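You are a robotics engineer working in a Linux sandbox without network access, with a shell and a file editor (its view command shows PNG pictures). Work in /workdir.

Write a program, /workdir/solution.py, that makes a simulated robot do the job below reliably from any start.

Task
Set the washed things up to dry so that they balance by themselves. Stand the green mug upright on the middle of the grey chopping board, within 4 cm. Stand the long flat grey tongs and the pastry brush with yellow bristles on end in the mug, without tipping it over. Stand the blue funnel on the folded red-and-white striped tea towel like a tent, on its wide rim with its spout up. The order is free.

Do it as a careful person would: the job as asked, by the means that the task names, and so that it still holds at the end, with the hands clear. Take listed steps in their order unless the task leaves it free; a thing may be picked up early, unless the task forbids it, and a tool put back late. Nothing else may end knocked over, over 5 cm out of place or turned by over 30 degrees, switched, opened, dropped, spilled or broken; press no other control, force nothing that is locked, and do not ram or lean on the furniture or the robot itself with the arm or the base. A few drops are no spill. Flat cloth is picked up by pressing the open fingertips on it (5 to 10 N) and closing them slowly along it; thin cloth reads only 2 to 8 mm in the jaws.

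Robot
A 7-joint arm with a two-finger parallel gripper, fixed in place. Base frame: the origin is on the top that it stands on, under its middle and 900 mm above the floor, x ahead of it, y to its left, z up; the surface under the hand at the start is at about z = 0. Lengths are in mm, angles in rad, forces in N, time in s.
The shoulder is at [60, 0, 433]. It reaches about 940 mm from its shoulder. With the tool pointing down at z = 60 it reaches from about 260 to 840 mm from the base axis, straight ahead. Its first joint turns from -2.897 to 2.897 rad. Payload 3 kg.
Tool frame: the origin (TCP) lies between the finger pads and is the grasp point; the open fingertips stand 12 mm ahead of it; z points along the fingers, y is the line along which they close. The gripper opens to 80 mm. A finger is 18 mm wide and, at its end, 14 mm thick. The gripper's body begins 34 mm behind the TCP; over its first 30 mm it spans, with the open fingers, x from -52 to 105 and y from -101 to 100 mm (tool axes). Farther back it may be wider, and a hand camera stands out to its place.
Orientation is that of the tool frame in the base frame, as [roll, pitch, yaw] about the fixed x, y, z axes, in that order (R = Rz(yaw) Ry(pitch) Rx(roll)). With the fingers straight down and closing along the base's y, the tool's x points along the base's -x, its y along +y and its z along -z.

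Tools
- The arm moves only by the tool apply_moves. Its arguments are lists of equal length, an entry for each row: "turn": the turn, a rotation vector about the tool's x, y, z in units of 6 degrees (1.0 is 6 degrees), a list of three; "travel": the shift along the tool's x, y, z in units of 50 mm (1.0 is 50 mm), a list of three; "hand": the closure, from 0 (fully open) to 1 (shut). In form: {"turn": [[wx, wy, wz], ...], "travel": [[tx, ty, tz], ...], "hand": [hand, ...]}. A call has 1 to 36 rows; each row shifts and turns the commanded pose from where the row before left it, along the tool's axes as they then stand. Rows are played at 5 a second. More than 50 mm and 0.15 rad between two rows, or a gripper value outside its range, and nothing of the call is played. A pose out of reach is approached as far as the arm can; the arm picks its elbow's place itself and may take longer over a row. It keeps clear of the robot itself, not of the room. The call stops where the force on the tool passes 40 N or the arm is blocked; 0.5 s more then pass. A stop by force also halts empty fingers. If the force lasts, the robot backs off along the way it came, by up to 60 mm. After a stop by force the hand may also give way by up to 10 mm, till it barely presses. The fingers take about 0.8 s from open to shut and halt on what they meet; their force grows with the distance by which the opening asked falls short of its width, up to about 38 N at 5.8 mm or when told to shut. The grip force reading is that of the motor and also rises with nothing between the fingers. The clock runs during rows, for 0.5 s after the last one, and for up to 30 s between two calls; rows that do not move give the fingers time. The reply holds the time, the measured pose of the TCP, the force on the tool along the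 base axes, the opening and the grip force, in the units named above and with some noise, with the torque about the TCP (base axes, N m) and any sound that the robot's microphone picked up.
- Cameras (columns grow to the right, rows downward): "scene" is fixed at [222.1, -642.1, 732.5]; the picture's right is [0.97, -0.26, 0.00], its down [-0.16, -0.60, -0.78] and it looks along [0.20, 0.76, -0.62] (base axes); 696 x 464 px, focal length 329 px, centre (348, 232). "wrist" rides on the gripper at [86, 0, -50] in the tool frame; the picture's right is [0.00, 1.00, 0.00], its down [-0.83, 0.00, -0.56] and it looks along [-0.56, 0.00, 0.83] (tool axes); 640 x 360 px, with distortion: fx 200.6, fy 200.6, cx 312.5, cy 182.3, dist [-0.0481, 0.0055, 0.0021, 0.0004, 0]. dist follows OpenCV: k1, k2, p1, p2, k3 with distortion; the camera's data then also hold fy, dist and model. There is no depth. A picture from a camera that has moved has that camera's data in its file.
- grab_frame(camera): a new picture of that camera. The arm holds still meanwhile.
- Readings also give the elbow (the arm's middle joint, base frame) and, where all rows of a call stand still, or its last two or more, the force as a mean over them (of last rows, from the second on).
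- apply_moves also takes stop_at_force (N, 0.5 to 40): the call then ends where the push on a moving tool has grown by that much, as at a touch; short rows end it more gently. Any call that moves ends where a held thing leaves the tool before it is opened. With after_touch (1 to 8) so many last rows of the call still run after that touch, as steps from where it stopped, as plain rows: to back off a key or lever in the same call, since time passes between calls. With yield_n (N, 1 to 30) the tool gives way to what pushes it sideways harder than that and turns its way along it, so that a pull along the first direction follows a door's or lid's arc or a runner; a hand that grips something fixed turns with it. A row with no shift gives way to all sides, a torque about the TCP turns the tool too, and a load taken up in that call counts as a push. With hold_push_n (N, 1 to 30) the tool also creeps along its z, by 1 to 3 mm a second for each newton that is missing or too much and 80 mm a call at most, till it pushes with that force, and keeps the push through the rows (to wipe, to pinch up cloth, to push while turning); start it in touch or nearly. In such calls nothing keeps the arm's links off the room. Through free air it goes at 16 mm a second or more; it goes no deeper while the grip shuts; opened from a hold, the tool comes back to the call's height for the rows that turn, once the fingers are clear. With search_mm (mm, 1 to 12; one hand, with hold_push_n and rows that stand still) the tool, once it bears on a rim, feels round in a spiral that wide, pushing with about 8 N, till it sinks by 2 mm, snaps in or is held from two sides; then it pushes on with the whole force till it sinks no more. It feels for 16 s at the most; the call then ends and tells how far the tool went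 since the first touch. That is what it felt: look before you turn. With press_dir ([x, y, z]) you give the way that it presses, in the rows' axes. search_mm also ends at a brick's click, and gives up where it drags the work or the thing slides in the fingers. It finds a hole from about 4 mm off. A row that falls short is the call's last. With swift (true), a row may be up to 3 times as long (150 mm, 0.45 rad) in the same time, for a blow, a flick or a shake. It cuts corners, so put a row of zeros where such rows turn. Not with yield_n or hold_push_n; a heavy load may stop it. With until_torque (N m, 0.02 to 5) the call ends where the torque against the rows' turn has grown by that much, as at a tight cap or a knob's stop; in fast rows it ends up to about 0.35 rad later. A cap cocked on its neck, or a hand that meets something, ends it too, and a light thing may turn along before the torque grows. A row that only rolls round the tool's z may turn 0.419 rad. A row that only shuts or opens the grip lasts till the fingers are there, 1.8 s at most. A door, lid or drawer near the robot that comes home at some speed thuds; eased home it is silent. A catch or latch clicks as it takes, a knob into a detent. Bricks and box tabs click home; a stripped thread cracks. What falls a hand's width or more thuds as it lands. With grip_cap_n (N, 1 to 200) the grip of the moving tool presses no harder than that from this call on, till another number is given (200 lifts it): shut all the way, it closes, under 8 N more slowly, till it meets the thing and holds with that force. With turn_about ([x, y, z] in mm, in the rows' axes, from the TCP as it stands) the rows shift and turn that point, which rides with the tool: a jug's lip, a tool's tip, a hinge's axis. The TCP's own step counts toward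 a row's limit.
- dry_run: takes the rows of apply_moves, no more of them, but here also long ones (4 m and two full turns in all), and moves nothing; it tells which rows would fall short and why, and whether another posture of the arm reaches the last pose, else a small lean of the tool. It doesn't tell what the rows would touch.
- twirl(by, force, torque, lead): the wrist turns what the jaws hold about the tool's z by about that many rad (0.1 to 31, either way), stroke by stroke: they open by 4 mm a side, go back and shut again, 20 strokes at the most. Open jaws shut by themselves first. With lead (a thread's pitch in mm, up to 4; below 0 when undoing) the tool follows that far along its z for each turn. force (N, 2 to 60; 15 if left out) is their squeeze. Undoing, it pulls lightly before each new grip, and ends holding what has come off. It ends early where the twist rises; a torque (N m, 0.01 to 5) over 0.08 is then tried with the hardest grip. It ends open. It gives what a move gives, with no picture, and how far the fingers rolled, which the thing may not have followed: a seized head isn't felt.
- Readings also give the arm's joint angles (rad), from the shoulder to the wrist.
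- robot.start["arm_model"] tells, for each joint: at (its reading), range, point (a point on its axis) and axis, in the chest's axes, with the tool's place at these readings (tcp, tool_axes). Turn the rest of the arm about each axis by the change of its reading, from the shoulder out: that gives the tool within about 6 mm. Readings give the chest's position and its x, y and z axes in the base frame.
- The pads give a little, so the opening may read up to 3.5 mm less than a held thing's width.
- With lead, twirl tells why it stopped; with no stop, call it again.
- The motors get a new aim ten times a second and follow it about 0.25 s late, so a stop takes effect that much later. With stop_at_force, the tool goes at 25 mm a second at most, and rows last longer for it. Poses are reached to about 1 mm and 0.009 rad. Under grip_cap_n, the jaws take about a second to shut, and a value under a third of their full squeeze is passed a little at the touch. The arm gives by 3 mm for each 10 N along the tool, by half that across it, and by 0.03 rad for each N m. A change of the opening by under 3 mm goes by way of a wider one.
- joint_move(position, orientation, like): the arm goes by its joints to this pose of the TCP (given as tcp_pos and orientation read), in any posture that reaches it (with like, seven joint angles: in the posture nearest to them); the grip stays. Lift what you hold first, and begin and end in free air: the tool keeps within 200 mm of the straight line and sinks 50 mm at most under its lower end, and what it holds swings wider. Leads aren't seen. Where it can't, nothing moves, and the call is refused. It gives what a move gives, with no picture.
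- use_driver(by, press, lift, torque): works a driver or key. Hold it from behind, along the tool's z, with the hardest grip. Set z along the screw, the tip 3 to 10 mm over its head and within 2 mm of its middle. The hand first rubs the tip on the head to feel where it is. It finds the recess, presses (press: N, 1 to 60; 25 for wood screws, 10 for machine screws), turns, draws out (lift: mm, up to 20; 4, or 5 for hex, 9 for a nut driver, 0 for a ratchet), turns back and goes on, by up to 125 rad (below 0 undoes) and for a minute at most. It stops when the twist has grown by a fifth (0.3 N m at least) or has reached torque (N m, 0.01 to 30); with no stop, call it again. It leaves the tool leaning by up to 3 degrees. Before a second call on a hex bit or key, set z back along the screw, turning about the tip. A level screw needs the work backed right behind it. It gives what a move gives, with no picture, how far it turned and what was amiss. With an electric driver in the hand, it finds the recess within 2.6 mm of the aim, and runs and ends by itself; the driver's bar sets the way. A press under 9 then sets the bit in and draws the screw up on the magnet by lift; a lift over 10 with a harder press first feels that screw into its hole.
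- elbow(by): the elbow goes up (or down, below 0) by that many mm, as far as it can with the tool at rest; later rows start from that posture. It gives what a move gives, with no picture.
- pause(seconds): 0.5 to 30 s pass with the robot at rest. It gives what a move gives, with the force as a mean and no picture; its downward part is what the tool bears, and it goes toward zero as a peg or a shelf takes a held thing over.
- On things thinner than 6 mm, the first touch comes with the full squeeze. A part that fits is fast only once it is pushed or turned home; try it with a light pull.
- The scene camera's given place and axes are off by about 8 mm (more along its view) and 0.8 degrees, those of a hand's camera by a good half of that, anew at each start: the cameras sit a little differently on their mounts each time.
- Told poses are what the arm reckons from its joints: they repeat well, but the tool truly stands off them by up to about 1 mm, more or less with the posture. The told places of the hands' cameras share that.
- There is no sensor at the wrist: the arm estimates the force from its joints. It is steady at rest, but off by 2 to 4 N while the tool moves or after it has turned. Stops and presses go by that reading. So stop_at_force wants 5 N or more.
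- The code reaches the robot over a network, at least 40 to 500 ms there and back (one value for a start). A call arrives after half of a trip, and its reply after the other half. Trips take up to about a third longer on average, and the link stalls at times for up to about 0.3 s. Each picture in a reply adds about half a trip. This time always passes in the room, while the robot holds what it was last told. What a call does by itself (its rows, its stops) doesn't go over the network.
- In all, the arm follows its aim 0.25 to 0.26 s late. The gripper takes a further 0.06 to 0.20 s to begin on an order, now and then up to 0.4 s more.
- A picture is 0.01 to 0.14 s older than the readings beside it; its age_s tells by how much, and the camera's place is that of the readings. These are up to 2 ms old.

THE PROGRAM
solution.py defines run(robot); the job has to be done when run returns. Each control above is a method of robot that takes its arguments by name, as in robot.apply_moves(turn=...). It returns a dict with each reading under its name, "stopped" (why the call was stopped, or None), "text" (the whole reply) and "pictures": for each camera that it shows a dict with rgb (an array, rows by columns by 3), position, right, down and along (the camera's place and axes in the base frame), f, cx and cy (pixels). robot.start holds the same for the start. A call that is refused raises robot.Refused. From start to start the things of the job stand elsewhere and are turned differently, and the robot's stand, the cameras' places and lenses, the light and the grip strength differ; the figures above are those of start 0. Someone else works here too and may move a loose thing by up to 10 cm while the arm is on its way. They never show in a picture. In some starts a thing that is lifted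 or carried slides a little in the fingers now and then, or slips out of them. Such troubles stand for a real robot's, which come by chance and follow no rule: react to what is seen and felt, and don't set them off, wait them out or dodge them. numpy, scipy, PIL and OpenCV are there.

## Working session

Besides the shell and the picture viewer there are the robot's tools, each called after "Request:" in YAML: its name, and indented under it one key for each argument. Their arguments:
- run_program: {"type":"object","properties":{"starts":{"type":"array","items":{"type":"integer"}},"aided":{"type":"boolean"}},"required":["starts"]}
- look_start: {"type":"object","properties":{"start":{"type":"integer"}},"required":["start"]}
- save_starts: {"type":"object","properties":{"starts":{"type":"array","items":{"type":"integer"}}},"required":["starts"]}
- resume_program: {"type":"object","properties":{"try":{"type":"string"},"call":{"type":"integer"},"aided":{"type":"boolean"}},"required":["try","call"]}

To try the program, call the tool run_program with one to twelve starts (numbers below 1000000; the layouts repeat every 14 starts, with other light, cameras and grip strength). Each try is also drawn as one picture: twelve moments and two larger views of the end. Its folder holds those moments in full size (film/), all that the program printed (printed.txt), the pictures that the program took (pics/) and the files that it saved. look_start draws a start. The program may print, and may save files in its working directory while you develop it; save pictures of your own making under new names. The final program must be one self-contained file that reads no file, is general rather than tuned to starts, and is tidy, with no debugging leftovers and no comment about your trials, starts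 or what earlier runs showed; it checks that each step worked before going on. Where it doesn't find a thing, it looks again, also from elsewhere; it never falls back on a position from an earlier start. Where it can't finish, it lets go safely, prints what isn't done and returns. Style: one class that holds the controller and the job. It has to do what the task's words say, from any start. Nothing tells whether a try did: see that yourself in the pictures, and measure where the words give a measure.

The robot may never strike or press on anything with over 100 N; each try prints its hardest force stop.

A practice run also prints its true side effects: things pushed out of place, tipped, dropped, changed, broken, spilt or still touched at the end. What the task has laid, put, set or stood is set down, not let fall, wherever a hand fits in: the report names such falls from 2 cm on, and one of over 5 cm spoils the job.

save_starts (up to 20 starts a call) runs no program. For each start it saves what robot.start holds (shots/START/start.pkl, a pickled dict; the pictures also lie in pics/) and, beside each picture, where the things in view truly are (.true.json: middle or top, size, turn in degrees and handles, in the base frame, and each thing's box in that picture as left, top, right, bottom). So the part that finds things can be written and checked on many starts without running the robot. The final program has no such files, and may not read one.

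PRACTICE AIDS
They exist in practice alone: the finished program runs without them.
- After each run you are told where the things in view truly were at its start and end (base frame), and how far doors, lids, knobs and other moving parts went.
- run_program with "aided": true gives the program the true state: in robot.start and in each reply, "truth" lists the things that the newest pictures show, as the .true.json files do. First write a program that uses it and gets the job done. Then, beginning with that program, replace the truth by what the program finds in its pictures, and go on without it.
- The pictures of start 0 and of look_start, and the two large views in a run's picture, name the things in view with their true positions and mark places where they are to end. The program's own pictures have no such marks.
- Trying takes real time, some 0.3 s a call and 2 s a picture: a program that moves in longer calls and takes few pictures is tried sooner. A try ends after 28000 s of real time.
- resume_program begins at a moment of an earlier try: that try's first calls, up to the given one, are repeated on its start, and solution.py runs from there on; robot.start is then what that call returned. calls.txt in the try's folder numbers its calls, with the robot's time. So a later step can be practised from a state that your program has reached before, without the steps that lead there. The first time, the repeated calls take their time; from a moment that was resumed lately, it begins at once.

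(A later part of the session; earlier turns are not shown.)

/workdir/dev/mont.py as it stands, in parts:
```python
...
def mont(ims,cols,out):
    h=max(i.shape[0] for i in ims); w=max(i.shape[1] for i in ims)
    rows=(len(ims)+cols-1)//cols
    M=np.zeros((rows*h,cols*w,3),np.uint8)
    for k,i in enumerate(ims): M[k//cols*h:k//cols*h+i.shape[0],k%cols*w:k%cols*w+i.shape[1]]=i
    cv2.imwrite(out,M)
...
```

```bash
cd /workdir && cat src/b_motion.py src/c_see.py
```

```text
    # ------------------------------------------------------------------ the arm

    def forward(self, joints):
        """The tool's poses and the joints' points and axes, for a stack of joint angles."""
        chain, points, axes = pose(np.zeros((len(joints), 3))), [], []
        for point, axis, angle in zip(self.arm.points, self.arm.axes, (joints - self.arm.zero).T):
            points.append(chain[:, :3, :3] @ point + chain[:, :3, 3])
            axes.append(chain[:, :3, :3] @ axis)
            chain = chain @ pose(point) @ turned(axis, angle) @ pose(-point)
        return chain @ self.arm.tool, np.stack(points, 1), np.stack(axes, 1)

    def wrist_angle(self, tools):
        """Roughly the last joint's angle at these poses, with the elbow up."""
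        side = bearing((swing(tools[..., :3, 2], -Z) @ tools)[..., :3, 0])
        middle = self.arm.limits[6].mean()
        return middle + wrapped(bearing(tools[..., :3, 3] - self.pivot) + np.pi - side - middle)

    def postures(self, tools):
        """Joint angles for a stack of poses, and how strained each is (infinite where out of reach)."""
        low, high = self.arm.limits.T.copy()
        low[3] = 0.5  # the arm is fully stretched here
        joints = np.tile([0, 0.4, 0, 2.0, 0, 0.8, 0], (len(tools), 1))
        joints[:, 0] = bearing(tools[:, :3, 3] - 150 * tools[:, :3, 2] - self.pivot)
        joints[:, 6] = self.wrist_angle(tools)
        for easing in [1] * 18 + [0] * 6:
            reached, points, axes = self.forward(joints)
            turn = Rotation.from_matrix(tools[:, :3, :3] @ reached[:, :3, :3].transpose(0, 2, 1)).as_rotvec()
            error = np.hstack([(tools - reached)[:, :3, 3] / 300, turn])
            columns = np.concatenate([np.cross(axes, reached[:, None, :3, 3] - points) / 300, axes], 2)
            jacobian = columns.transpose(0, 2, 1)
            ease = 0.4 * (np.exp((low - joints) / 0.25) - np.exp((joints - high) / 0.25))
            ease[:, 2] -= 0.12 * joints[:, 2]
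            ease = easing * ease[..., None]
            step = ease + columns @ np.linalg.solve(jacobian @ columns + 2e-3 * np.eye(6),
                                                    error[..., None] - jacobian @ ease)
            joints = np.clip(joints + step[..., 0] / np.maximum(1, abs(step).max(1) / 0.4), low, high)
        room = np.minimum(joints - low, high - joints)
        strain = 4 * np.exp(-room / 0.15).sum(1) + 0.4 * joints[:, 2] ** 2 + 0.1 * joints[:, 4] ** 2
        for failed in self.awkward:
            distance, angle = apart(tools, failed)
            strain += 2.0 * ((distance < 60) & (angle < 0.3))
        return joints, np.where(norm(error, axis=1) < 0.004, strain, np.inf)

    # ------------------------------------------------------------------ room to move

    @staticmethod
    def finger_boxes(gap):
        one = np.array([[[-9, gap / 2, -8], [9, gap / 2 + 14, 12]], [[-11, gap / 2 + 3, -36], [11, gap / 2 + 26, -8]]])
        return np.concatenate([one, np.sort(one * [1, -1, 1], axis=1)])

    @staticmethod
    def box_corners(boxes):
        return np.array([list(product(*box.T)) for box in boxes])

    def cloud(self, name):
        return placed(self.things[name].pose, self.things[name].shape.cloud)

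    def obstacles(self, *but, clutter_height=np.inf):
        """Points on all that stands on the counter, but for the named things and the held one."""
        skipped = set(but) | set(MATS) | {self.held.name if self.held else None}
        return np.vstack([self.stand, self.clutter[self.clutter[:, 2] <= clutter_height]]
                         + [self.cloud(name) for name in self.things if name not in skipped])

    def ground(self, points):
        """The height of the counter, the board or the towel under each point."""
        height = np.zeros(points.shape[:-1])
        for name, (length, width, top) in MATS.items():
            if name in self.things:
                local = abs(placed(inv(self.things[name].pose), points))
                height = np.maximum(height, top * ((local[..., 0] < length) & (local[..., 1] < width)))
        return height

    @staticmethod
    def box_distance(tool, boxes, points):
        """The least distance from boxes in the tool frame to any of the points, up to 60."""
        local = (points - tool[:3, 3]) @ tool[:3, :3]
        local = local[((local > boxes.min((0, 1)) - 60) & (local < boxes.max((0, 1)) + 60)).all(1), None]
        outside = np.maximum(np.maximum(boxes[:, 0] - local, local - boxes[:, 1]), 0)
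        return np.sqrt((outside ** 2).sum(-1).min(initial=60 ** 2))

    def hand_room(self, tools, points, gap):
        """How far the hand stays from the points, and its body from the counter, over these poses."""
        boxes = np.concatenate([HAND_BOXES, self.finger_boxes(gap)])
        body = placed(np.array(tools), self.box_corners(HAND_BOXES).reshape(-1, 3))
        return min(2 * (body[..., 2] - self.ground(body)).min(), *[self.box_distance(t, boxes, points) for t in tools])

    def arm_room(self, joints, tree):
        """How far the forearm and the wrist stay from the points in the tree and from the counter."""
        points = self.forward(joints[None])[1][0]
        spine = np.vstack([np.linspace(points[3], points[5], 9), np.linspace(points[5], points[6], 3)])
        return min(tree.query(spine)[0].min(), spine[:, 2].min()) - 85

    def route(self, target):
        """Poses from here to the target, round the robot's column and no higher than is needed."""
        ends = np.array([self.tool, target])
        offsets = ends[:, :3, 3] - self.pivot
        angles = bearing(offsets)
        last_joints = np.array([self.joints[6], self.postures(target[None])[0][0, 6]])
        wrists = last_joints + wrapped(self.wrist_angle(ends) - last_joints)
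        leans = Rotation.from_matrix(swing(-Z, (turned(Z, -angles) @ ends)[:, :3, 2])[:, :3, :3]).as_rotvec()
        count = int(max(apart(*ends)[0] / 20, (abs(np.diff(wrists - angles)[0]) + apart(*ends)[1]) / 0.2)) + 3
        angle, radius, height, wrist, lean = (np.linspace(*pair, count) for pair in (
            angles, norm(offsets[:, :2], axis=1), offsets[:, 2], wrists, leans))
        detour = np.sin(np.linspace(0, np.pi, count)) * min(1, count / 20)
        radius += detour * np.maximum(0, 380 - radius)
        path = (pose(self.pivot + heading(angle) * radius[:, None] + np.outer(height, Z))
                @ turned(Z, angle) @ turned(lean) @ downward(np.pi - wrist))
        points = self.obstacles()
        tree = cKDTree(points)
        boxes = np.concatenate([HAND_BOXES, self.finger_boxes(self.gap)])
        corners = self.box_corners(boxes).reshape(-1, 3)
        load = placed(self.held.grip, self.things[self.held.name].shape.cloud[::3]) if self.held else corners[-1:]

        def room(tool):
            lowest = placed(tool, np.vstack([corners, load]))
            return min(self.box_distance(tool, boxes, points), (lowest[:, 2] - self.ground(lowest)).min(),
                       tree.query(placed(tool, load), distance_upper_bound=60)[0].min())

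        index = np.arange(count)
        margins = np.minimum(25, np.minimum(room(ends[0]) + 4 * index, room(ends[1]) + 4 * index[::-1]) - 1)
        lifts = [next((lift + 20 for lift in range(300, -1, -20) if room(pose(Z * lift) @ tool) < margin), 0)
                 for tool, margin in zip(path, margins)]
        lifts = np.pad(lifts, 1)
        floor = height + np.max([lifts[:-2], lifts[1:-1], lifts[2:]], axis=0)
        path[:, 2, 3] = np.minimum(np.maximum.accumulate(floor), np.maximum.accumulate(floor[::-1])[::-1])
        return [*path, target]

    # ------------------------------------------------------------------ moving

    def read(self, reply):
        self.tool = pose(reply["tcp_pos"], Rotation.from_euler("xyz", reply["orientation"]).as_matrix())
        self.joints = np.array(reply["joint angles"])
        self.gap = reply["finger_gap"]
        if self.held:
            name = self.held.name
            self.things[name].pose = self.tool @ self.held.grip
            if self.gap < 1.5 or "left the tool" in (reply["stopped"] or ""):
                self.held = None
                raise RuntimeError(f"the {name} left the fingers")
        return reply["stopped"]

    def play(self, path, step=None, **options):
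        """Move through the poses, easing in and out. Returns why the arm was stopped, or None."""
        step = step or (28 if self.held else 45)
        path = np.array([self.tool, *path])
        distance, angle = apart(path[:-1], path[1:])
        times = np.r_[0, np.cumsum(np.maximum(distance / step, angle / np.clip(step / 230, 0.02, 0.14)) + 1e-6)]
        speeds = np.ones(int(times[-1]) + 2)
        speeds[[0, -1]] = 0.5
        marks = np.minimum(np.r_[0, np.cumsum(speeds)] * times[-1] / speeds.sum(), times[-1])
        poses = pose(np.column_stack([np.interp(marks, times, values) for values in path[:, :3, 3].T]),
                     Slerp(times, Rotation.from_matrix(path[:, :3, :3]))(marks).as_matrix())
        rows = inv(poses[:-1]) @ poses[1:]
        for part in np.array_split(np.arange(len(rows)), (len(rows) + 35) // 36):
            stopped = self.read(self.robot.apply_moves(
                turn=(Rotation.from_matrix(rows[part, :3, :3]).as_rotvec(degrees=True) / 6).tolist(),
                travel=(rows[part, :3, 3] / 50).tolist(), hand=[1 - self.opening / 80] * len(part), **options))
            if stopped or not self.is_at(poses[part[-1] + 1]):
                break
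        return stopped

    def is_at(self, target):
        distance, angle = apart(self.tool, target)
        return distance < 5 and angle < 0.04

    def feel(self, *path, step=5):
        """Move slowly through the poses, until something is touched. Returns whether it was."""
        return bool(self.play(path, step=step, stop_at_force=6))

    def set_opening(self, opening):
        self.opening = float(np.clip(opening, 0, 80))
        still = [[0, 0, 0]] * 2
        self.read(self.robot.apply_moves(turn=still, travel=still, hand=[1 - self.opening / 80] * 2))

    def reposture(self, target):
        """Rise clear of everything and go by the joints to an easy posture over the target."""
        def aloft(tool):
            offset = (tool[:3, 3] - self.pivot) * [1, 1, 0]
            position = self.pivot + offset / norm(offset) * np.clip(norm(offset), 420, 560) + Z * 430
            return pose(position) @ swing(tool[:3, 2], -Z) @ pose(rotation=tool[:3, :3])

        self.play(self.route(aloft(self.tool)))
        if self.tool[2, 3] < 350:
            raise RuntimeError("the arm can't rise")
        over = aloft(target)
        self.read(self.robot.joint_move(
            position=over[:3, 3].tolist(), orientation=Rotation.from_matrix(over[:3, :3]).as_euler("xyz").tolist(),
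            like=self.postures(over[None])[0][0].tolist()))

    def go(self, target):
        """Travel to the target through free air."""
        stopped = self.play(self.route(target))
        if not stopped and not self.is_at(target):
            self.reposture(target)
            stopped = self.play(self.route(target))
        if stopped or not self.is_at(target):
            self.awkward.append(target)
            raise RuntimeError(stopped or "the arm fell short")

    # ------------------------------------------------------------------ looking

    def look(self):
        return self.robot.grab_frame(camera="wrist")["pictures"]["wrist"]

    def viewpoint(self, angle, radius, height, tilt, wrist=0.0):
        return pose(self.pivot + heading(angle) * radius + Z * height) @ downward(angle + np.pi - wrist, tilt)

    def viewpoints(self, point):
        """Two poses from which the hand's camera sees a point from either side, the nearer one first."""
        offset = point - self.pivot
        reach = norm(offset[:2])
        radius = np.clip(reach - 40, 360, 600)
        tilt = np.clip(0.6 - np.arctan2(reach - radius + 70, 330), 0, 0.5)
        tools = [self.viewpoint(bearing(offset) + side * 130 / radius, radius, 345, tilt) for side in (-1, 1)]
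        return sorted(tools, key=lambda tool: apart(tool, self.tool)[0])

    def sweep(self):
        """Poses from which the hand's camera sees all of the counter that is in reach."""
        tools = [self.viewpoint(angle, 480, 380, 0.45) for angle in (-0.65, 0.15, 0.95)]
        return tools if apart(tools[0], self.tool)[0] < apart(tools[-1], self.tool)[0] else tools[::-1]

    def look_from(self, tools):
        self.opening = self.opening if self.held else 80
        views = []
        for tool in tools:
            self.go(tool)
            views.append(self.look())
        return views

    def survey(self):
        self.play([pose(Z * max(0, 370 - self.tool[2, 3])) @ self.tool])
        views = self.look_from(self.sweep() + [self.viewpoint(0.45, 520, 300, 0.35, -1.5), self.viewpoint(0.3, 560, 290, 0.3, -2.9)])
        self.find_all(views)

    def inspect(self, name):
        views = self.look_from(self.viewpoints(self.things[name].pose[:3, 3]))
        self.find_all(views)
```

```bash
cd /workdir && cat src/d_job.py
```

```text
    # ------------------------------------------------------------------ planning

    def grasps(self, name):
        """Ways to hold a thing: the tool's poses in the thing's frame, and what speaks against each."""
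        options = []
        if name == "mug":
            tilts = (0, 0.2, -0.2, 0.35, -0.35, 0.5, -0.5, 0.62, -0.62, 0.78, -0.78)
            for angle, side, tilt in product(around(18)[2:-1], (np.pi / 2, -np.pi / 2), tilts):
                depth = min(23, 34 * np.cos(tilt) - 21 * abs(np.sin(tilt)) - 6)
                rim = pose([(MUG_RADIUS + MUG_BORE) / 2 - 0.5, 0, MUG_HEIGHT - depth])
                options.append((turned(Z, angle) @ rim @ downward(side, tilt), 5 * tilt ** 2 - 0.1 * np.cos(angle)))
        elif name == "funnel":
            for side, tilt in product(around(18), (0, 0.25, -0.25, 0.5, -0.5, 1.25, -1.25, 1.4, -1.4)):
                options.append((pose(Z * 98) @ downward(side, tilt), 2 * tilt ** 2))
        else:
            thing = self.things[name]
            up = thing.pose[2, :3]
            roll = turned(X, np.round(np.arctan2(-up[1], up[2]) / (np.pi / 2)) * np.pi / 2)
            balance = {"tongs": 5, "brush": 30}[name]
            cloud = placed(inv(roll), thing.shape.cloud)
            underside = cloud[abs(cloud[:, 0]) < 30, 2].min() - 2
            for shift, side, tilt in product((0, -15, 15, -35, 35), (0, np.pi), (-0.2, 0, 0.18, 0.35, 0.5)):
                if balance + shift < 42:
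                    height = underside + 12 * np.cos(tilt) + 9 * abs(np.sin(tilt))
                    options.append((roll @ pose([balance + shift, 0, height]) @ downward(side, tilt), (shift / 35) ** 2))
        return np.array([grasp for grasp, _ in options]), np.array([cost for _, cost in options])

    def leanings(self, name):
        """Poses of a rod on end in the mug that keep clear of the wall and of the other rod, with costs."""
        mug, half = self.things["mug"].pose, HALF_LENGTH[name]
        floor = mug[:3, 3] + Z * MUG_FLOOR
        others = [rod for rod in RODS if rod != name and self.in_mug(rod)]
        crowd = cKDTree(np.vstack([self.cloud(rod) for rod in others])) if others else None
        weights = 20 * mug[:3, 0] + sum((self.things[rod].pose[:3, 3] - floor) * [1, 1, 0] for rod in others)
        lanes = np.vstack([heading(around(16)) * radius for radius in (16, 20, 24)]) if others else np.zeros((1, 3))
        poses, costs = [], []
        for top, side, lean, roll in product((1, -1) if name == "tongs" else (1,), around(24),
                                             (0.1, 0.2, 0.3) if others else (0.4,), around(4)):
            turn = turned(Z, side) @ turned(Y, lean - top * np.pi / 2) @ turned(X, roll)
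            cloud = self.shapes[name][0].cloud
            foot = placed(turn, cloud[top * cloud[:, 0] < 95 - half])
            middle = top * (45 - half) * turn[:3, 0] * [1, 1, 0]
            places = floor + lanes - middle - Z * foot[:, 2].min()
            points = foot + places[:, None]
            room = MUG_BORE - norm((points - floor)[..., :2], axis=-1).max(1)
            if others:
                room = np.minimum(room, crowd.query(points)[0].min(1) - 1)
                room = np.minimum(room, crowd.query(points.reshape(len(lanes), -1, 4, 3).mean(2))[0].min(1) - 6)
            best = room.argmax()
            poses.append(pose(places[best]) @ turn)
            costs.append(0.5 * max(0, 6 - room[best]) + 3 * (0.4 - lean) + heading(side) @ weights / 50)
        return np.array(poses), np.array(costs) - min(costs)

    def lay_bys(self, name):
        """Poses on the bare counter from which a rod is easily taken up again, with costs."""
        thing = self.things[name]
        rest = pose(Z * thing.shape.rests[0][2, 3]) @ swing(thing.pose[:3, 0], heading(bearing(thing.pose[:3, 0])))
        poses = np.array([pose(self.pivot + heading(angle) * radius) @ turned(Z, angle + np.pi + skew - bearing(thing.pose[:3, 0]))
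                          @ rest @ pose(rotation=thing.pose[:3, :3]) for angle, radius, skew in
                          product(np.arange(-1.2, 1.5, 0.1), range(340, 620, 40), np.linspace(1.4, TURN - 1.4, 7))])
        points = placed(poses, thing.shape.cloud[::5])
        rims = (points[:, :, None] * [1, 1, 0] + 30 * heading(around(6))).reshape(len(poses), -1, 3)
        bare = (cKDTree(self.counter).query(rims)[0].max(1) < 15) & (self.ground(rims).max(1) == 0)
        poses = poses[bare & (cKDTree(self.obstacles(name)).query(points)[0].min(1) > 45)]
        distance, angle = apart(poses, thing.pose)
        order = np.argsort(distance / 300 + angle / 3)[:60]
        return poses[order], distance[order] / 300

    def goals(self, name):
        """The poses in which a thing may end, with costs."""
        if name in RODS:
            return self.leanings(name)
        mat = "board" if name == "mug" else "towel"
        yaws = bearing(self.things[name].pose[:3, 0]) + around(16)
        return pose(self.things[mat].pose[:3, 3] + Z * MATS[mat][2]) @ turned(Z, yaws), np.zeros(16)

    def entry(self, name, goal):
        """The thing's pose from which it is lowered to the goal."""
        if name not in RODS or abs(goal[2, 0]) < 0.5:
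            return pose(Z * 28) @ goal
        rise = goal[:3, 0] / goal[2, 0]
        crowded = any(self.in_mug(rod) for rod in RODS if rod != name)
        return pose((rise - Z) * (90 if crowded else 55) + Z * (MUG_HEIGHT - MUG_FLOOR + 22)) @ goal

    def approach(self, name, grasp):
        """The tool's poses on the way to a grasp: one to look from, one just clear of the thing."""
        near = grasp @ pose(-Z * (24 if name in RODS else 46))
        return pose(Z * (95 if name in RODS else 25)) @ near, near

    def way_out(self, name, tool, points):
        """The roomiest path on which the open hand can draw back and up from a thing that it has set down."""
        if name not in RODS:
            return np.linspace(tool, pose(10 * Z - 55 * tool[:3, 2]) @ tool, 3)[1:]
        backs = [pose(way) @ tool for way in (30 * Z - 40 * tool[:3, 2], 60 * Z, -70 * tool[:3, 2])]
        paths = [np.vstack([np.linspace(tool, back, 3)[1:], pose(np.outer(range(30, 160, 30), Z)) @ back])
                 for back in backs]
        return max(paths, key=lambda path: min(25, self.hand_room(path, points, OPENING[name])))

    def plan(self, name, goals, goal_costs):
        """The best pair of a grip and a goal, by the arm's strain and the hand's room; None if there is none."""
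        thing = self.things[name]
        sure, likely = self.obstacles(name, clutter_height=45), self.obstacles(name)
        tree = cKDTree(sure)

        def crowding(tools, joints):
            room = min(self.hand_room(tools, sure, OPENING[name]), self.arm_room(joints, tree))
            doubt = max(0, 1 - self.hand_room(tools, likely, OPENING[name]) / 25)
            return np.inf if room < 3 else 5 * max(0, 1 - room / 22) ** 2 + 1.5 * doubt

        if self.held:
            grasps, costs, starts = inv(self.held.grip)[None], np.zeros(1), self.joints[None]
        else:
            grasps, costs = self.grasps(name)
            tools = thing.pose @ grasps
            starts, strain = self.postures(tools)
            hovers = np.array([self.approach(name, tool)[0] for tool in tools])
            costs = costs + strain + 0.5 * self.postures(hovers)[1] + np.where(tools[:, 2, 2] < -0.3, 0, np.inf)
            tips = placed(tools, self.box_corners(self.finger_boxes(OPENING[name])).reshape(-1, 3))
            costs[tips[..., 2].min(1) < -8] = np.inf
            for index in np.flatnonzero(np.isfinite(costs)):
                costs[index] += crowding([tools[index], *self.approach(name, tools[index])], starts[index])
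        chosen = np.argsort(costs)[:min(60, np.isfinite(costs).sum())]
        pairs = np.array([(g, k) for g, k in product(chosen, range(len(goals))) if goals[k, 2] @ grasps[g, :, 2] < -0.15])
        if not len(pairs):
            return None
        pairs = pairs[np.argsort(costs[pairs[:, 0]] + goal_costs[pairs[:, 1]])[:4000]]
        tools = goals[pairs[:, 1]] @ grasps[pairs[:, 0]]
        ends, strain = self.postures(tools)
        totals = (costs[pairs[:, 0]] + goal_costs[pairs[:, 1]] + strain + 2 * (1 + tools[:, 2, 2]) ** 2
                  + 0.25 * norm((ends - starts[pairs[:, 0]])[:, 4:], axis=1))
        if name in RODS and abs(goals[0, 2, 0]) > 0.5:  # a rod that is let go must fall away from the hand
            leans = bearing(goals[:, :3, 0] * goals[:, 2:3, 0])[pairs[:, 1]]
            totals += 3 * (1 - np.cos(leans - bearing(tools[:, :3, 2])))
        best = SimpleNamespace(cost=np.inf)
        for index in np.argsort(totals)[:600]:
            if totals[index] >= best.cost:
                break
            grasp, goal, tool = grasps[pairs[index, 0]], goals[pairs[index, 1]], tools[index]
            over = self.entry(name, goal) @ grasp
            way_out = self.way_out(name, tool, sure)
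            cost = totals[index] + crowding([*np.linspace(over, tool, 5), *way_out], ends[index])
            if cost < best.cost:
                cost += 0.5 * self.postures(np.array([over, way_out[1], way_out[-1]]))[1].max()
            if cost < best.cost:
                best = SimpleNamespace(cost=cost, grasp=grasp, goal=goal)
        return best if np.isfinite(best.cost) else None

    # ------------------------------------------------------------------ handling

    def pick(self, name, grasp):
        """Take hold of a thing, checking on the way down that it still lies where it was seen."""
        thing = self.things[name]
        self.opening = OPENING[name]
        planned = thing.pose @ grasp
        self.go(self.approach(name, planned)[0])
        if not self.confirm(name, self.look()) or apart(thing.pose @ grasp, planned)[0] > 25:
            raise RuntimeError(f"the {name} isn't where it was seen")
        target = thing.pose @ grasp
        near = self.approach(name, target)[1]
        try:
            self.play([near], step=28)
            tips = placed(target, self.box_corners(self.finger_boxes(self.gap)).reshape(-1, 3))
            spare = (tips[:, 2] - self.ground(tips)).min()
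            if name in RODS and spare < 6:
                target = pose(-Z * spare) @ target
                if self.feel(pose(Z * 4) @ target) or self.feel(pose(-Z * 4) @ target, step=1):
                    self.play([pose(Z * 0.4) @ self.tool])
            else:
                self.feel(target)
            if apart(self.tool, target)[0] > 6:
                self.awkward.append(target)
                raise RuntimeError(f"the fingers didn't get round the {name}")
            self.set_opening(0)
            if not HELD_GAP[name][0] < self.gap < HELD_GAP[name][1]:
                raise RuntimeError(f"the fingers didn't close on the {name}")
        except RuntimeError:
            self.set_opening(OPENING[name])
            self.play([near], step=15)
            raise
        grip = inv(grasp)
        grip[[0, 2], 3] = (inv(self.tool) @ thing.pose)[[0, 2], 3]
        thing.shape = self.shapes[name][0]
        self.held = SimpleNamespace(name=name, grip=grip)
        self.play([pose(Z * 30) @ self.tool], step=12)

    def put(self, name, choices):
        """Carry the held thing to the best of the poses that `choices` gives, and set it down by touch."""
        base = {"mug": "board", "funnel": "towel"}.get(name, "mug") if choices == self.goals else None
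        self.check_grip(self.look())
        for _ in range(5):
            plan = self.plan(name, *choices(name))
            if plan is None:
                break
            goal = plan.goal
            self.go(self.entry(name, goal) @ plan.grasp)
            view = self.look()
            self.check_grip(view)
            if base:
                before = self.things[base].pose[:3, 3]
                if not self.confirm(base, view):
                    self.inspect(base)
                    if not self.is_ready(name):
                        break
                    continue
                goal = pose(self.things[base].pose[:3, 3] - before) @ goal
            if apart(inv(self.held.grip), plan.grasp)[1] > 0.15:
                continue
            over, target = self.entry(name, goal) @ inv(self.held.grip), goal @ inv(self.held.grip)
            self.play([over], step=12)
            touched = self.feel(target, pose(-Z * 14) @ target, step=4)
            if touched and self.tool[2, 3] - target[2, 3] < 20:
                return self.release()
            self.awkward.append(target)
            self.play([over], step=12)
        raise RuntimeError(f"the {name} couldn't be set down in its place")

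    def release(self):
        """Ease the load, open the fingers gently and draw the hand back."""
        name = self.held.name
        self.held = None
        self.play([pose(Z * 0.3) @ self.tool])
        self.set_opening(self.gap + 6)
        self.set_opening(OPENING[name])
        self.play(self.way_out(name, self.tool, self.obstacles(name)), step=16)

    def let_go(self):
        """Set down whatever is held on the bare counter, or else right where it is."""
        name = self.held.name
        try:
            self.put(name, self.lay_bys)
        except (RuntimeError, self.robot.Refused):
            if self.held:
                self.feel(pose(-Z * self.tool[2, 3]) @ self.tool)
                self.release()

    def transfer(self, name):
        """Take a thing to its place; a rod that lies awkwardly is first laid where it is easier to take."""
        choices, plan = self.goals, self.plan(name, *self.goals(name))
        if name in RODS and (plan is None or plan.cost > 7):
            detour = self.plan(name, *self.lay_bys(name))
            if detour and (plan is None or detour.cost + 4 < plan.cost):
                choices, plan = self.lay_bys, detour
        if plan is None:
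            raise RuntimeError(f"there is no clear way to move the {name}")
        self.pick(name, plan.grasp)
        self.put(name, choices)

    # ------------------------------------------------------------------ the job

    def stands_on(self, name, mat, tolerance):
        if name not in self.things or mat not in self.things:
            return False
        where = self.things[name].pose
        return where[2, 2] > 0.98 and norm((where - self.things[mat].pose)[:2, 3]) < tolerance

    def in_mug(self, name):
        if name not in self.things or "mug" not in self.things or (self.held and self.held.name == name):
            return False
        rod = inv(self.things["mug"].pose) @ self.things[name].pose
        foot = rod[:3, 3] - np.sign(rod[2, 0]) * HALF_LENGTH[name] * rod[:3, 0]
        return abs(self.things[name].pose[2, 0]) > 0.7 and norm(foot[:2]) < MUG_RADIUS + 8 and foot[2] < 45

    def is_done(self, name):
        if name in RODS:
            return self.in_mug(name)
        return self.stands_on("mug", "board", 20) if name == "mug" else self.stands_on("funnel", "towel", 20)

    def is_ready(self, name):
        """Whether a thing and the place for it are both at hand."""
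        if name in RODS:
            return name in self.things and self.stands_on("mug", "board", 35)
        return name in self.things and ("board" if name == "mug" else "towel") in self.things

    def run(self):
        order = ("funnel", "mug", *RODS)
        tries = dict.fromkeys(order, 0)
        self.survey()
        while True:
            name = next((n for n in order if not self.is_done(n) and self.is_ready(n) and tries[n] < 7), None)
            if name is None:
                break
            tries[name] += 1
            try:
                self.transfer(name)
            except (RuntimeError, self.robot.Refused) as trouble:
                print(f"Trying again: {trouble}.")
                if self.held:
                    self.let_go()
            self.inspect(name)
        left = [name for name in order if not self.is_done(name)]
        print("Not done: " + ", ".join(left) if left else "Everything is set up to dry.")


def run(robot):
    DryingJob(robot).run()
```

```bash
cd /workdir && cat src/z_debug.py; ls dev; cat dev/ed.py dev/mont.py dev/cam.py dev/calls.py; ls runs
```

```text
# ---------------------------------------------------------------- development only
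import pickle, time, traceback
def true_pose(name, T):
    key={'mug':'mug','funnel':'funnel','tongs':'grey tongs','brush':'yellow pastry brush','board':'grey chopping board','towel':'folded tea towel'}[name]
    t=T.get(key)
    if t is None or 'yaw' not in t: return None
    c=np.array(t['centre']); a=np.radians(t['yaw'])
    if name in MATS: return pose(c*[1,1,0])@turned(Z,a)
    if name=='mug': return pose(c-heading(a)*18.5-Z*47.8)@turned(Z,a)
    if name=='funnel': return pose(c-heading(a)*10-Z*62.7)@turned(Z,a)
    span=t['foot_top_z'][1]-t['foot_top_z'][0]
    if span<45: return pose(c)@turned(Z,a)@turned(X,np.pi/2 if span>28 and name=='tongs' else 0.)
    el=np.radians(t['tilt']); el=min(el,np.pi-el)
    m=true_pose('mug',T)[:3,3]
    opts=[pose(c)@turned(Z,a)@turned(Y,s*el) for s in (1,-1)]
    return min(opts,key=lambda P:norm((c-np.sign(P[2,0])*HALF_LENGTH[name]*P[:3,0]-m)[:2]))
class Spy:
    def __init__(s,robot): s.r=robot; s.start=robot.start; s.Refused=robot.Refused; s.T={}; s.n=0; s.clock=0; s.log=[]; s.note(robot.start); s.job=None; s.k=0
    def note(s,rep):
        s.clock=rep.get('clock',s.clock); s.fresh=[]
        for th in rep.get('truth') or []:
            if 'centre' in th: s.T[th['name']]=th; s.fresh.append(th['name'])
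    def __getattr__(s,k):
        def f(**kw):
            rep=getattr(s.r,k)(**kw); s.n+=1; s.note(rep)
            s.log.append((k,kw,{a:b for a,b in rep.items() if a not in('truth','text')},dict(s.T)))
            if k=='joint_move' or (rep.get('stopped') and 'as much' not in rep['stopped']): s.job.say(k,rep.get('stopped'))
            return rep
        return f
class Debug(DryingJob):
    def say(s,*a): s.out.write(f'[{s.robot.n} {s.robot.clock:.0f}s] '+' '.join(str(x) for x in a)+'\n'); s.out.flush()
    def __init__(s,robot):
        s.out=open('log.txt','w'); s.meta=[]; np.set_printoptions(suppress=True,precision=2,linewidth=200)
        super().__init__(Spy(robot)); s.robot.job=s
    def tr(s,name):
        key={'tongs':'grey tongs','brush':'yellow pastry brush','board':'grey chopping board','towel':'folded tea towel'}.get(name,name)
        t=s.robot.T.get(key); return '' if not t else ' '.join(str(t.get(k)) for k in('centre','yaw','tilt','foot_top_z')).replace('.0','')
    def look(s):
        v=super().look()
        s.meta.append(dict(call=s.robot.n,tool=s.tool,gap=s.gap,held=s.held and (s.held.name,s.held.grip.copy()),things={k:t.pose.copy() for k,t in s.things.items()},why=[f.name for f in traceback.extract_stack()][-6:-1]))
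        if s.held and s.robot.T:
            P=s.things[s.held.name].pose; c=placed(P,np.array([{'mug':[18.5,0,47.5],'funnel':[10,0,62.5]}.get(s.held.name,[0,0,0])]))[0]
            s.say('  held',s.held.name,'gap',s.gap,'model',c.round(),round(np.degrees(bearing(P[:3,0]))),round(np.degrees(np.arccos(abs(P[2,2])))),'true',s.tr(s.held.name))
        return v
    def plan(s,name,g,c):
        t=time.process_time(); p=super().plan(name,g,c)
        if p is None: s.say('plan',name,None,len(g))
        else:
            a=s.things[name].pose@p.grasp; b=p.goal@p.grasp
            s.say('plan',name,'cost %.1f'%p.cost,'at',p.grasp[:3,3].round(),'tilt %.2f -> %.2f'%(np.arccos(-a[2,2]-1e-9*np.sign(-a[2,2])),np.arccos(-b[2,2]*.999999)),'wrist %.1f -> %.1f'%(s.wrist_angle(a),s.wrist_angle(b)),'axis',p.goal[:3,0],'cpu %.1f'%(time.process_time()-t))
        return p
    def release(s):
        n=s.held.name; s.say('release',n,'lowest %.1f'%s.cloud(n)[:,2].min(),'q',s.joints); super().release()
    def inspect(s,name):
        r=super().inspect(name)
        for n in ([name] if name not in RODS else ['mug',*RODS]):
            t=s.things.get(n)
            s.say('  seen',n,*((t.pose[:3,3].round(),t.pose[:3,0],'q %.2f'%getattr(t,'quality',0)) if t else ['LOST']),'done' if n not in MATS and s.is_done(n) else '','true',s.tr(n))
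        return r
    def transfer(s,name):
        try: super().transfer(name)
        except Exception as e: s.say('TROUBLE',repr(e),s.tool[:3,3].round(),'gap',s.gap,'q',s.joints); raise
    def run(s):
        try: super().run()
        except Exception: s.say(traceback.format_exc()); raise
        finally:
            s.say('END',{n:bool(s.is_done(n)) for n in ('funnel','mug',*RODS)})
            pickle.dump(dict(start=s.robot.start,log=s.robot.log,meta=s.meta),open('rec.pkl','wb'))
class Aided(Debug):
    def find_all(s,views):
        for n in s.shapes:
            if s.held and s.held.name==n: continue
            P=true_pose(n,s.robot.T)
            if P is not None: s.things[n]=SimpleNamespace(pose=P,shape=s.shapes[n][int(n=='tongs' and abs(P[2,1])>.9)])
        g=np.array(list(product(range(150,800,10),range(-200,450,10),[0.]))); s.counter=g
    def confirm(s,name,view):
        P=true_pose(name,s.robot.T); ok=apart(P,s.things[name].pose)[0]<20
        if ok: s.things[name].pose=P
        return ok
    def check_grip(s,view): s.robot.grab_frame(camera='scene')
class Worst(Aided):
    def leanings(s,name):
        P,c=super().leanings(name); d=bearing(P[:,:3,0]*P[:,2:3,0])-bearing(s.things['mug'].pose[:3,0])
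        k=np.cos(d)>.8; return P[k],c[k]-c[k].min()
def run(robot):
    MODE(robot).run()
base.py
calls.py
cam.py
ed.py
job.py
jobd.py
mont.py
plantest.py
import re
def sub(f,a,b):
    f='/workdir/src/'+f; s=open(f).read(); assert s.count(a)==1,(s.count(a),a[:60]); open(f,'w').write(s.replace(a,b))
def method(f,name,new):
    f='/workdir/src/'+f; s=open(f).read()
    m=re.search(r'^    def %s\(.*?(?=^    def |^    @|^    # ---|^def |^class |\Z)'%name,s,re.S|re.M); assert m,name
    tail=re.search(r'\n*\Z',m.group(0)).group(0)
    open(f,'w').write(s[:m.start()]+(new.strip('\n')+tail if new else '')+s[m.end():])
import sys,pickle,cv2,numpy as np
def load(f):
    if f.endswith('pkl'): return np.ascontiguousarray(pickle.load(open(f,'rb'))['rgb'][...,::-1])
    return cv2.imread(f)
def mont(ims,cols,out):
    h=max(i.shape[0] for i in ims); w=max(i.shape[1] for i in ims)
    rows=(len(ims)+cols-1)//cols
    M=np.zeros((rows*h,cols*w,3),np.uint8)
    for k,i in enumerate(ims): M[k//cols*h:k//cols*h+i.shape[0],k%cols*w:k%cols*w+i.shape[1]]=i
    cv2.imwrite(out,M)
if __name__=='__main__':
    mont([load(f) for f in sys.argv[2:]],int(sys.argv[1]),'/workdir/pics/v.png')
import numpy as np,cv2,pickle,json
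def proj(c,P):
    d=np.asarray(P,float)-c['position']; z=np.maximum(d@c['along'],1e-3)
    x=d@c['right']/z; y=d@c['down']/z
    if 'dist' in c:
        k1,k2,p1,p2,k3=c['dist']; r=x*x+y*y; g=1+k1*r+k2*r*r
        x,y=x*g+2*p1*x*y+p2*(r+2*x*x),y*g+p1*(r+2*y*y)+2*p2*x*y
    return np.stack([x*c['f']+c['cx'],y*c['f']+c['cy']],-1)
def rect(c,o,ex,ey,xs,ys):
    X,Y=np.meshgrid(xs,ys); P=np.array(o)+X[...,None]*np.array(ex)+Y[...,None]*np.array(ey)
    return cv2.remap(np.ascontiguousarray(c['rgb'][...,::-1]),proj(c,P).astype(np.float32),None,cv2.INTER_CUBIC)
def grid(im,xs,ys,step):
    for i,x in enumerate(xs):
        if abs(x/step-round(x/step))<1e-6: im[::4,i]=(255,255,0) if abs(x)>1e-6 else (0,0,0)
    for i,x in enumerate(ys):
        if abs(x/step-round(x/step))<1e-6: im[i,::4]=(255,255,0) if abs(x)>1e-6 else (0,0,0)
    return im
import sys,pickle,numpy as np
r=pickle.load(open(sys.argv[1]+'/rec.pkl','rb'))
for i in range(int(sys.argv[2]),int(sys.argv[3])+1):
    k,kw,rep,T=r['log'][i-1]
    if k=='grab_frame': print(i,k,kw); continue
    print(i,k[:5],len(kw.get('travel',[])),np.sum(kw.get('travel',[[0,0,0]]),0).round(2)*50,kw.get('stop_at_force',''),rep['clock'],rep['tcp_pos'],rep['force'],rep['finger_gap'],rep['grasp_force'],(rep['stopped'] or '')[8:50],[v for a,v in rep.items() if 'sound' in a or 'short' in a or 'hear' in a], np.round(rep['joint angles'],2) if len(sys.argv)>4 else '')
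002_start3
004_start3
005_start17
005_start31
005_start45
006_start140
006_start141
006_start142
006_start143
006_start144
006_start151
007_start146
007_start148
007_start149
007_start152
```

```bash
cd /workdir && cat runs/007_start148/log.txt | cut -c1-220; cat dev/base.py | head -40; du -sh runs; df -h /workdir | tail -1
```

```text
[11 18s] plan funnel cost 1.3 at [ 0.  0. 98.] tilt 0.50 -> 0.50 wrist 0.1 -> 0.0 axis [ 1.   -0.02  0.  ] cpu 0.2
[18 32s]   held funnel gap 16.6 model [334. -71.  93.] -1 0 true [335, -72, 93] -1 0 [30, 155]
[19 32s] plan funnel cost 0.2 at [ 1. -0. 98.] tilt 0.49 -> 0.50 wrist 0.1 -> 0.0 axis [ 1.   -0.02  0.  ] cpu 0.0
[21 35s]   held funnel gap 16.6 model [ 560. -180.  106.] -1 0 true [561, -181, 106] -1 0 [43, 169]
[24 40s] release funnel lowest 16.6 q [-0.09  0.74 -0.28  1.86  0.22  1.08 -0.13]
[32 50s]   seen funnel [ 550. -181.   16.] [ 1.   -0.02  0.  ] q 0.00 done true [560, -181, 79] -1 0 [17, 142]
[32 50s] plan mug cost -0.0 at [ 28. -23.  72.] tilt 0.00 -> 0.00 wrist -1.0 -> -1.0 axis [0.96 0.27 0.  ] cpu 0.4
[34 54s] TROUBLE RuntimeError("the mug isn't where it was seen") [610. 318. 144.] gap 37.8 q [ 0.38  0.7   0.15  1.85 -0.16  0.6  -0.92]
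[38 60s]   seen mug [540. 389.   0.] [0.77 0.64 0.  ] q 0.00  true [554, 401, 48] 40 0 [0, 95]
[38 60s] plan mug cost -0.0 at [ 28. -23.  72.] tilt 0.00 -> 0.00 wrist -0.9 -> -1.0 axis [0.95 0.3  0.  ] cpu 0.5
[45 70s]   held mug gap 4.6 model [553. 400.  77.] 40 0 true [553, 400, 77] 42 1 [28, 126]
[46 70s] plan mug cost 0.1 at [ 28. -23.  73.] tilt 0.00 -> 0.00 wrist -0.9 -> -0.6 axis [ 1.   -0.09  0.  ] cpu 0.0
[48 74s]   held mug gap 4.6 model [638. 106.  84.] -5 0 true [637, 107, 83] -3 1 [34, 132]
[51 78s] release mug lowest 9.0 q [ 0.14  0.74  0.    2.   -0.01  0.41 -0.64]
[59 89s]   seen mug [618. 107.   8.] [ 1.   -0.05  0.  ] q 0.00 done true [636, 106, 56] -3 0 [8, 103]
[59 89s] plan tongs cost 2.3 at [5. 0. 6.] tilt 0.50 -> 0.67 wrist -1.4 -> 0.7 axis [ 0.34 -0.19  0.92] cpu 0.4
[68 104s]   held tongs gap 16.2 model [233. 463.  37.] 151 0 true [233, 463, 36] 151 2 [28, 45]
[69 104s] plan tongs cost 1.7 at [ 5. -0.  9.] tilt 0.50 -> 0.67 wrist -1.4 -> 0.7 axis [ 0.34 -0.19  0.92] cpu 0.0
[71 110s]   held tongs gap 16.2 model [675.  76. 267.] -29 67 true [675, 76, 267] -29 68 [123, 410]
[74 119s] release tongs lowest 14.7 q [ 1.02  0.82 -0.93  2.18 -1.05 -0.12  2.03]
[82 132s]   seen mug [617. 107.   8.] [ 1.   -0.05  0.  ] q 0.00 done true [635, 106, 56] -3 0 [8, 103]
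[82 132s]   seen tongs [664.  77. 145.] [ 0.46 -0.29  0.84] q 0.00 done true [664, 77, 145] -32 57 [13, 277]
[82 132s]   seen brush [334. 226.   5.] [ 0.85 -0.53  0.  ] q 0.00  true [334, 226, 5] -32 1 [-3, 13]
[82 132s] plan brush cost 5.8 at [30.  0.  9.] tilt 0.20 -> 1.07 wrist -2.0 -> -2.5 axis [ 0.26 -0.15  0.96] cpu 0.5
[87 144s] apply_moves stopped in row 6: the force on the tool passed its limit at 40 N (the readings are from after the stop); the commanded pose is now the measured one
[91 148s]   held brush gap 14.3 model [334. 226.  36.] -32 0 true [334, 225, 36] -32 1 [28, 43]
[92 148s] plan brush cost 5.5 at [30. -0.  9.] tilt 0.20 -> 1.07 wrist -2.0 -> -2.5 axis [ 0.26 -0.15  0.96] cpu 0.1
[94 153s]   held brush gap 14.3 model [650.  64. 232.] -30 73 true [650, 64, 232] -29 74 [124, 341]
[97 161s] release brush lowest 14.8 q [ 1.28  1.22 -0.77  2.26  0.91 -0.47 -2.5 ]
[105 177s]   seen mug [617. 107.   8.] [ 1.   -0.05  0.  ] q 0.00 done true [635, 106, 56] -3 0 [8, 103]
[105 177s]   seen tongs [664.  78. 145.] [ 0.46 -0.29  0.84] q 0.00 done true [664, 78, 145] -32 57 [13, 278]
[105 177s]   seen brush [632.  77. 113.] [ 0.34 -0.22  0.91] q 0.00 done true [632, 77, 113] -32 66 [9, 217]
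[105 177s] END {'funnel': True, 'mug': True, 'tongs': True, 'brush': True}
import time, pickle
import numpy as np
from scipy.spatial.transform import Rotation as Rot

def unit(v):
    v=np.asarray(v,float); return v/np.linalg.norm(v)
def heading(a): return np.array([np.cos(a),np.sin(a),0.])
UP=np.array([0,0,1.])
def tool(az, tilt=0.):
    """camera side (tool x) toward heading az; tilt>0: fingers point toward the camera side"""
    h=heading(az)
    x=h*np.cos(tilt)+UP*np.sin(tilt); z=h*np.sin(tilt)-UP*np.cos(tilt)
    return np.column_stack([x,np.cross(z,x),z])
class B:
    def __init__(s,robot):
        s.r=robot; s.hand=0.; s.n=0; s.truth={}; s.take(robot.start)
    def take(s,rep):
        s.last=rep; s.p=np.array(rep['tcp_pos']); s.R=Rot.from_euler('xyz',rep['orientation']).as_matrix(); s.q=np.array(rep['joint angles'])
        s.tr(rep)
        return rep
    def tr(s,rep):
        t=rep.get('truth')
        if t:
            if isinstance(t,dict): t=t.get('things',[])
            for th in t:
                if 'centre' in th: s.truth[th['name']]=th
                else: s.truth[th['name']+' top']=th
    def move(s,p=None,R=None,hand=None,step=40,rstep=.12,hold=0,**kw):
        p=s.p if p is None else np.array(p,float); R=s.R if R is None else R
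        if hand is not None: s.hand=hand
        w=Rot.from_matrix(s.R.T@R).as_rotvec(); d=p-s.p
        n=int(max(1,np.ceil(np.linalg.norm(d)/step),np.ceil(np.linalg.norm(w)/rstep)))
        T=[];W=[];C=s.R
        for i in range(n):
            T.append((C.T@d/n/50).tolist()); W.append((w/n/np.radians(6)).tolist()); C=C@Rot.from_rotvec(w/n).as_matrix()
        T+=[[0,0,0]]*hold; W+=[[0,0,0]]*hold
        for i in range(0,len(T),36):
            t0=time.time()
            rep=s.take(s.r.apply_moves(turn=W[i:i+36],travel=T[i:i+36],hand=[s.hand]*len(T[i:i+36]),**kw))
            if rep['stopped']: break
636M	runs
/dev/vda        252G  2.1G   80G   3% /
```

```bash
cd /workdir && cat > dev/recs.py <<'E'
import pickle,glob,numpy as np,cv2,sys
sys.path.insert(0,'/workdir/dev')
from mont import mont
def load(n):
    d=sorted(glob.glob(f'/workdir/runs/*_start{n}'))[-1] if isinstance(n,int) else n
    r=pickle.load(open(d+'/rec.pkl','rb'))
    for m in r['meta']:
        k,kw,rep,T=r['log'][m['call']-1]; m['pic']=rep['pictures']['wrist']; m['T']=T
    return r
def bgr(p): return np.ascontiguousarray(p['rgb'][...,::-1])
E
python -c "
import sys; sys.path.insert(0,'dev')
from recs import *
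r=load(140)
print([(i,m['why'][-2:],m['held'] and m['held'][0]) for i,m in enumerate(r['meta'])])
print({k:v for k,v in r['meta'][0]['pic'].items() if k!='rgb'})
mont([bgr(r['start']['pictures']['wrist'])]+[bgr(m['pic']) for m in r['meta'][:5]],2,'pics/v.png')
"
```

```text
[(0, ['survey', 'look_from'], None), (1, ['survey', 'look_from'], None), (2, ['survey', 'look_from'], None), (3, ['survey', 'look_from'], None), (4, ['survey', 'look_from'], None), (5, ['transfer', 'pick'], None), (6, ['transfer', 'put'], 'funnel'), (7, ['transfer', 'put'], 'funnel'), (8, ['inspect', 'look_from'], None), (9, ['inspect', 'look_from'], None), (10, ['transfer', 'pick'], None), (11, ['transfer', 'put'], 'mug'), (12, ['transfer', 'put'], 'mug'), (13, ['inspect', 'look_from'], None), (14, ['inspect', 'look_from'], None), (15, ['transfer', 'pick'], None), (16, ['transfer', 'put'], 'tongs'), (17, ['transfer', 'put'], 'tongs'), (18, ['inspect', 'look_from'], None), (19, ['inspect', 'look_from'], None), (20, ['transfer', 'pick'], None), (21, ['transfer', 'put'], 'brush'), (22, ['transfer', 'put'], 'brush'), (23, ['inspect', 'look_from'], None), (24, ['inspect', 'look_from'], None)]
{'position': array([ 397.6, -256.4,  462.6]), 'right': array([0.6061, 0.7954, 0.0019]), 'down': array([ 0.7861, -0.5994,  0.1508]), 'along': array([ 0.1211, -0.09  , -0.9886]), 'f': 200.6, 'cx': 312.5, 'cy': 182.3, 'fy': 200.6, 'dist': array([-0.0481,  0.0055,  0.0021,  0.0004,  0.    ]), 'model': 'radial', 'age_s': 0.028}
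```

View /workdir/pics/v.png

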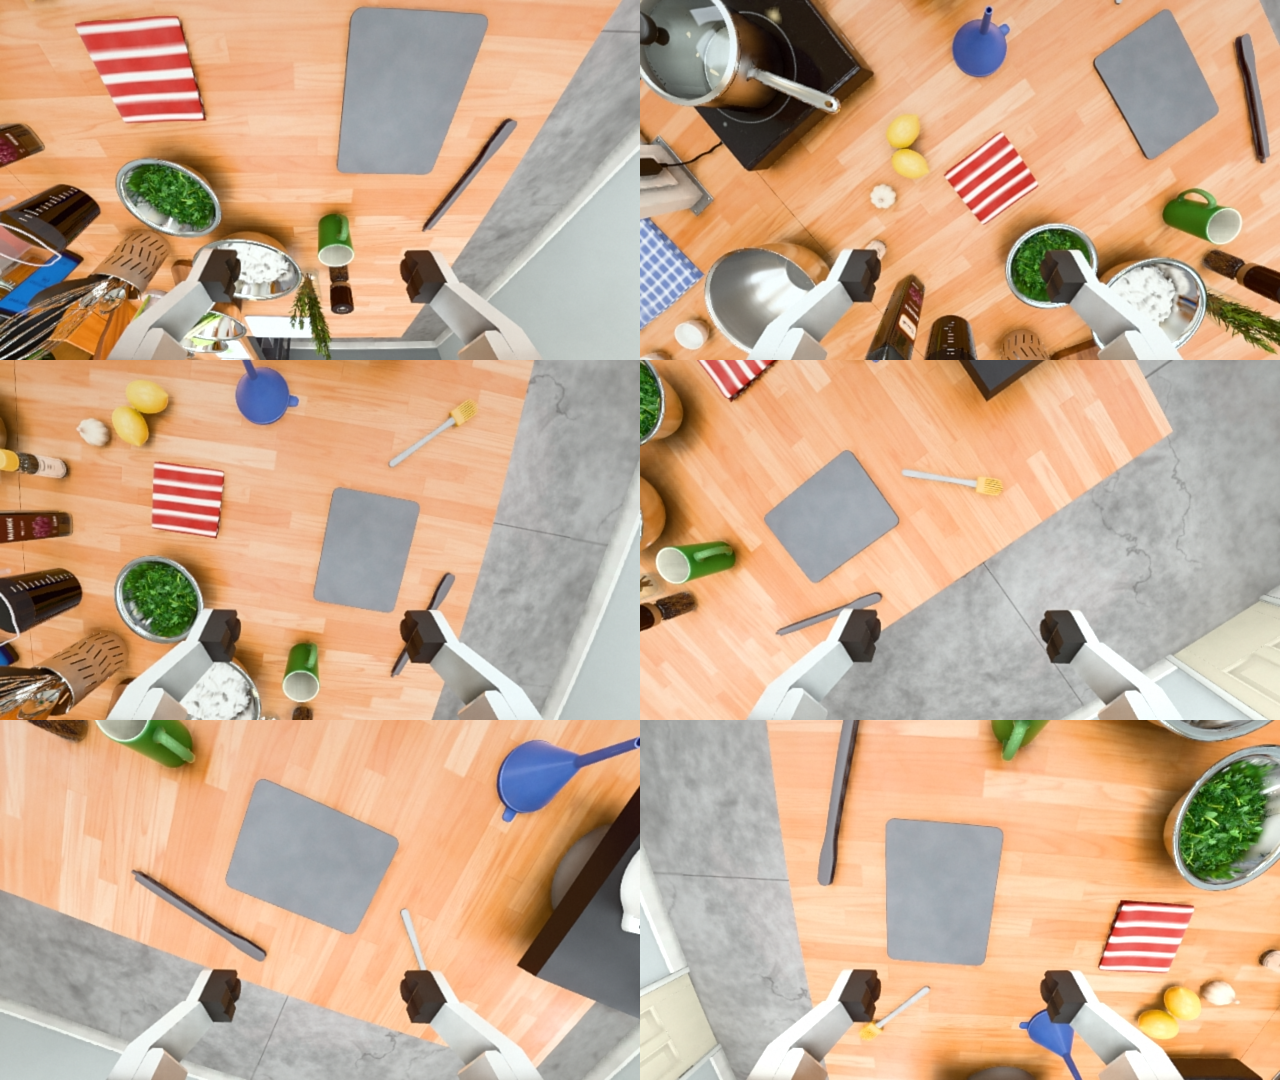

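```bash
cd /workdir && python dev/calls.py runs/007_start148 83 91; python -c "
import sys; sys.path.insert(0,'dev')
from recs import *
r=load(140)
mont([bgr(m['pic']) for m in r['meta'][5:17]],3,'pics/v.png')
mont([bgr(m['pic']) for m in r['meta'][17:25]],3,'pics/v2.png')
"
```

```text
83 apply 21 [-116.   274.5  268.5]  138.0 [364.2, 206.9, 131.5] [-0.4, -0.3, -4.8] 48.1 0.0  [] 
84 grab_frame {'camera': 'wrist'}
85 apply 5 [17.5  0.  92.5]  139.9 [363.0, 208.8, 38.0] [-1.5, -0.9, -4.8] 48.1 0.2  [] 
86 apply 6 [ 0.5  1.  21. ] 6 141.8 [359.5, 209.9, 17.3] [1.3, 0.5, 1.1] 48.1 0.2  [] 
87 apply 9 [ 1.5 -0.   7.5] 6 143.6 [358.8, 209.9, 13.9] [0.5, 0.0, 0.0] 48.1 0.0 in row 6: the force on the tool passed its [] 
88 apply 2 [-0.   0.  -0.5]  144.7 [358.8, 210.0, 13.9] [0.5, -0.1, -0.7] 48.1 0.1  [] 
89 apply 2 [0 0 0]  146.3 [358.9, 210.0, 13.9] [0.1, -0.3, -1.1] 14.3 31.7  [] 
90 apply 4 [ -6.    0.  -29.5]  147.8 [358.9, 210.2, 44.4] [-0.7, -1.2, -1.8] 14.3 32.2  [] 
91 grab_frame {'camera': 'wrist'}
```

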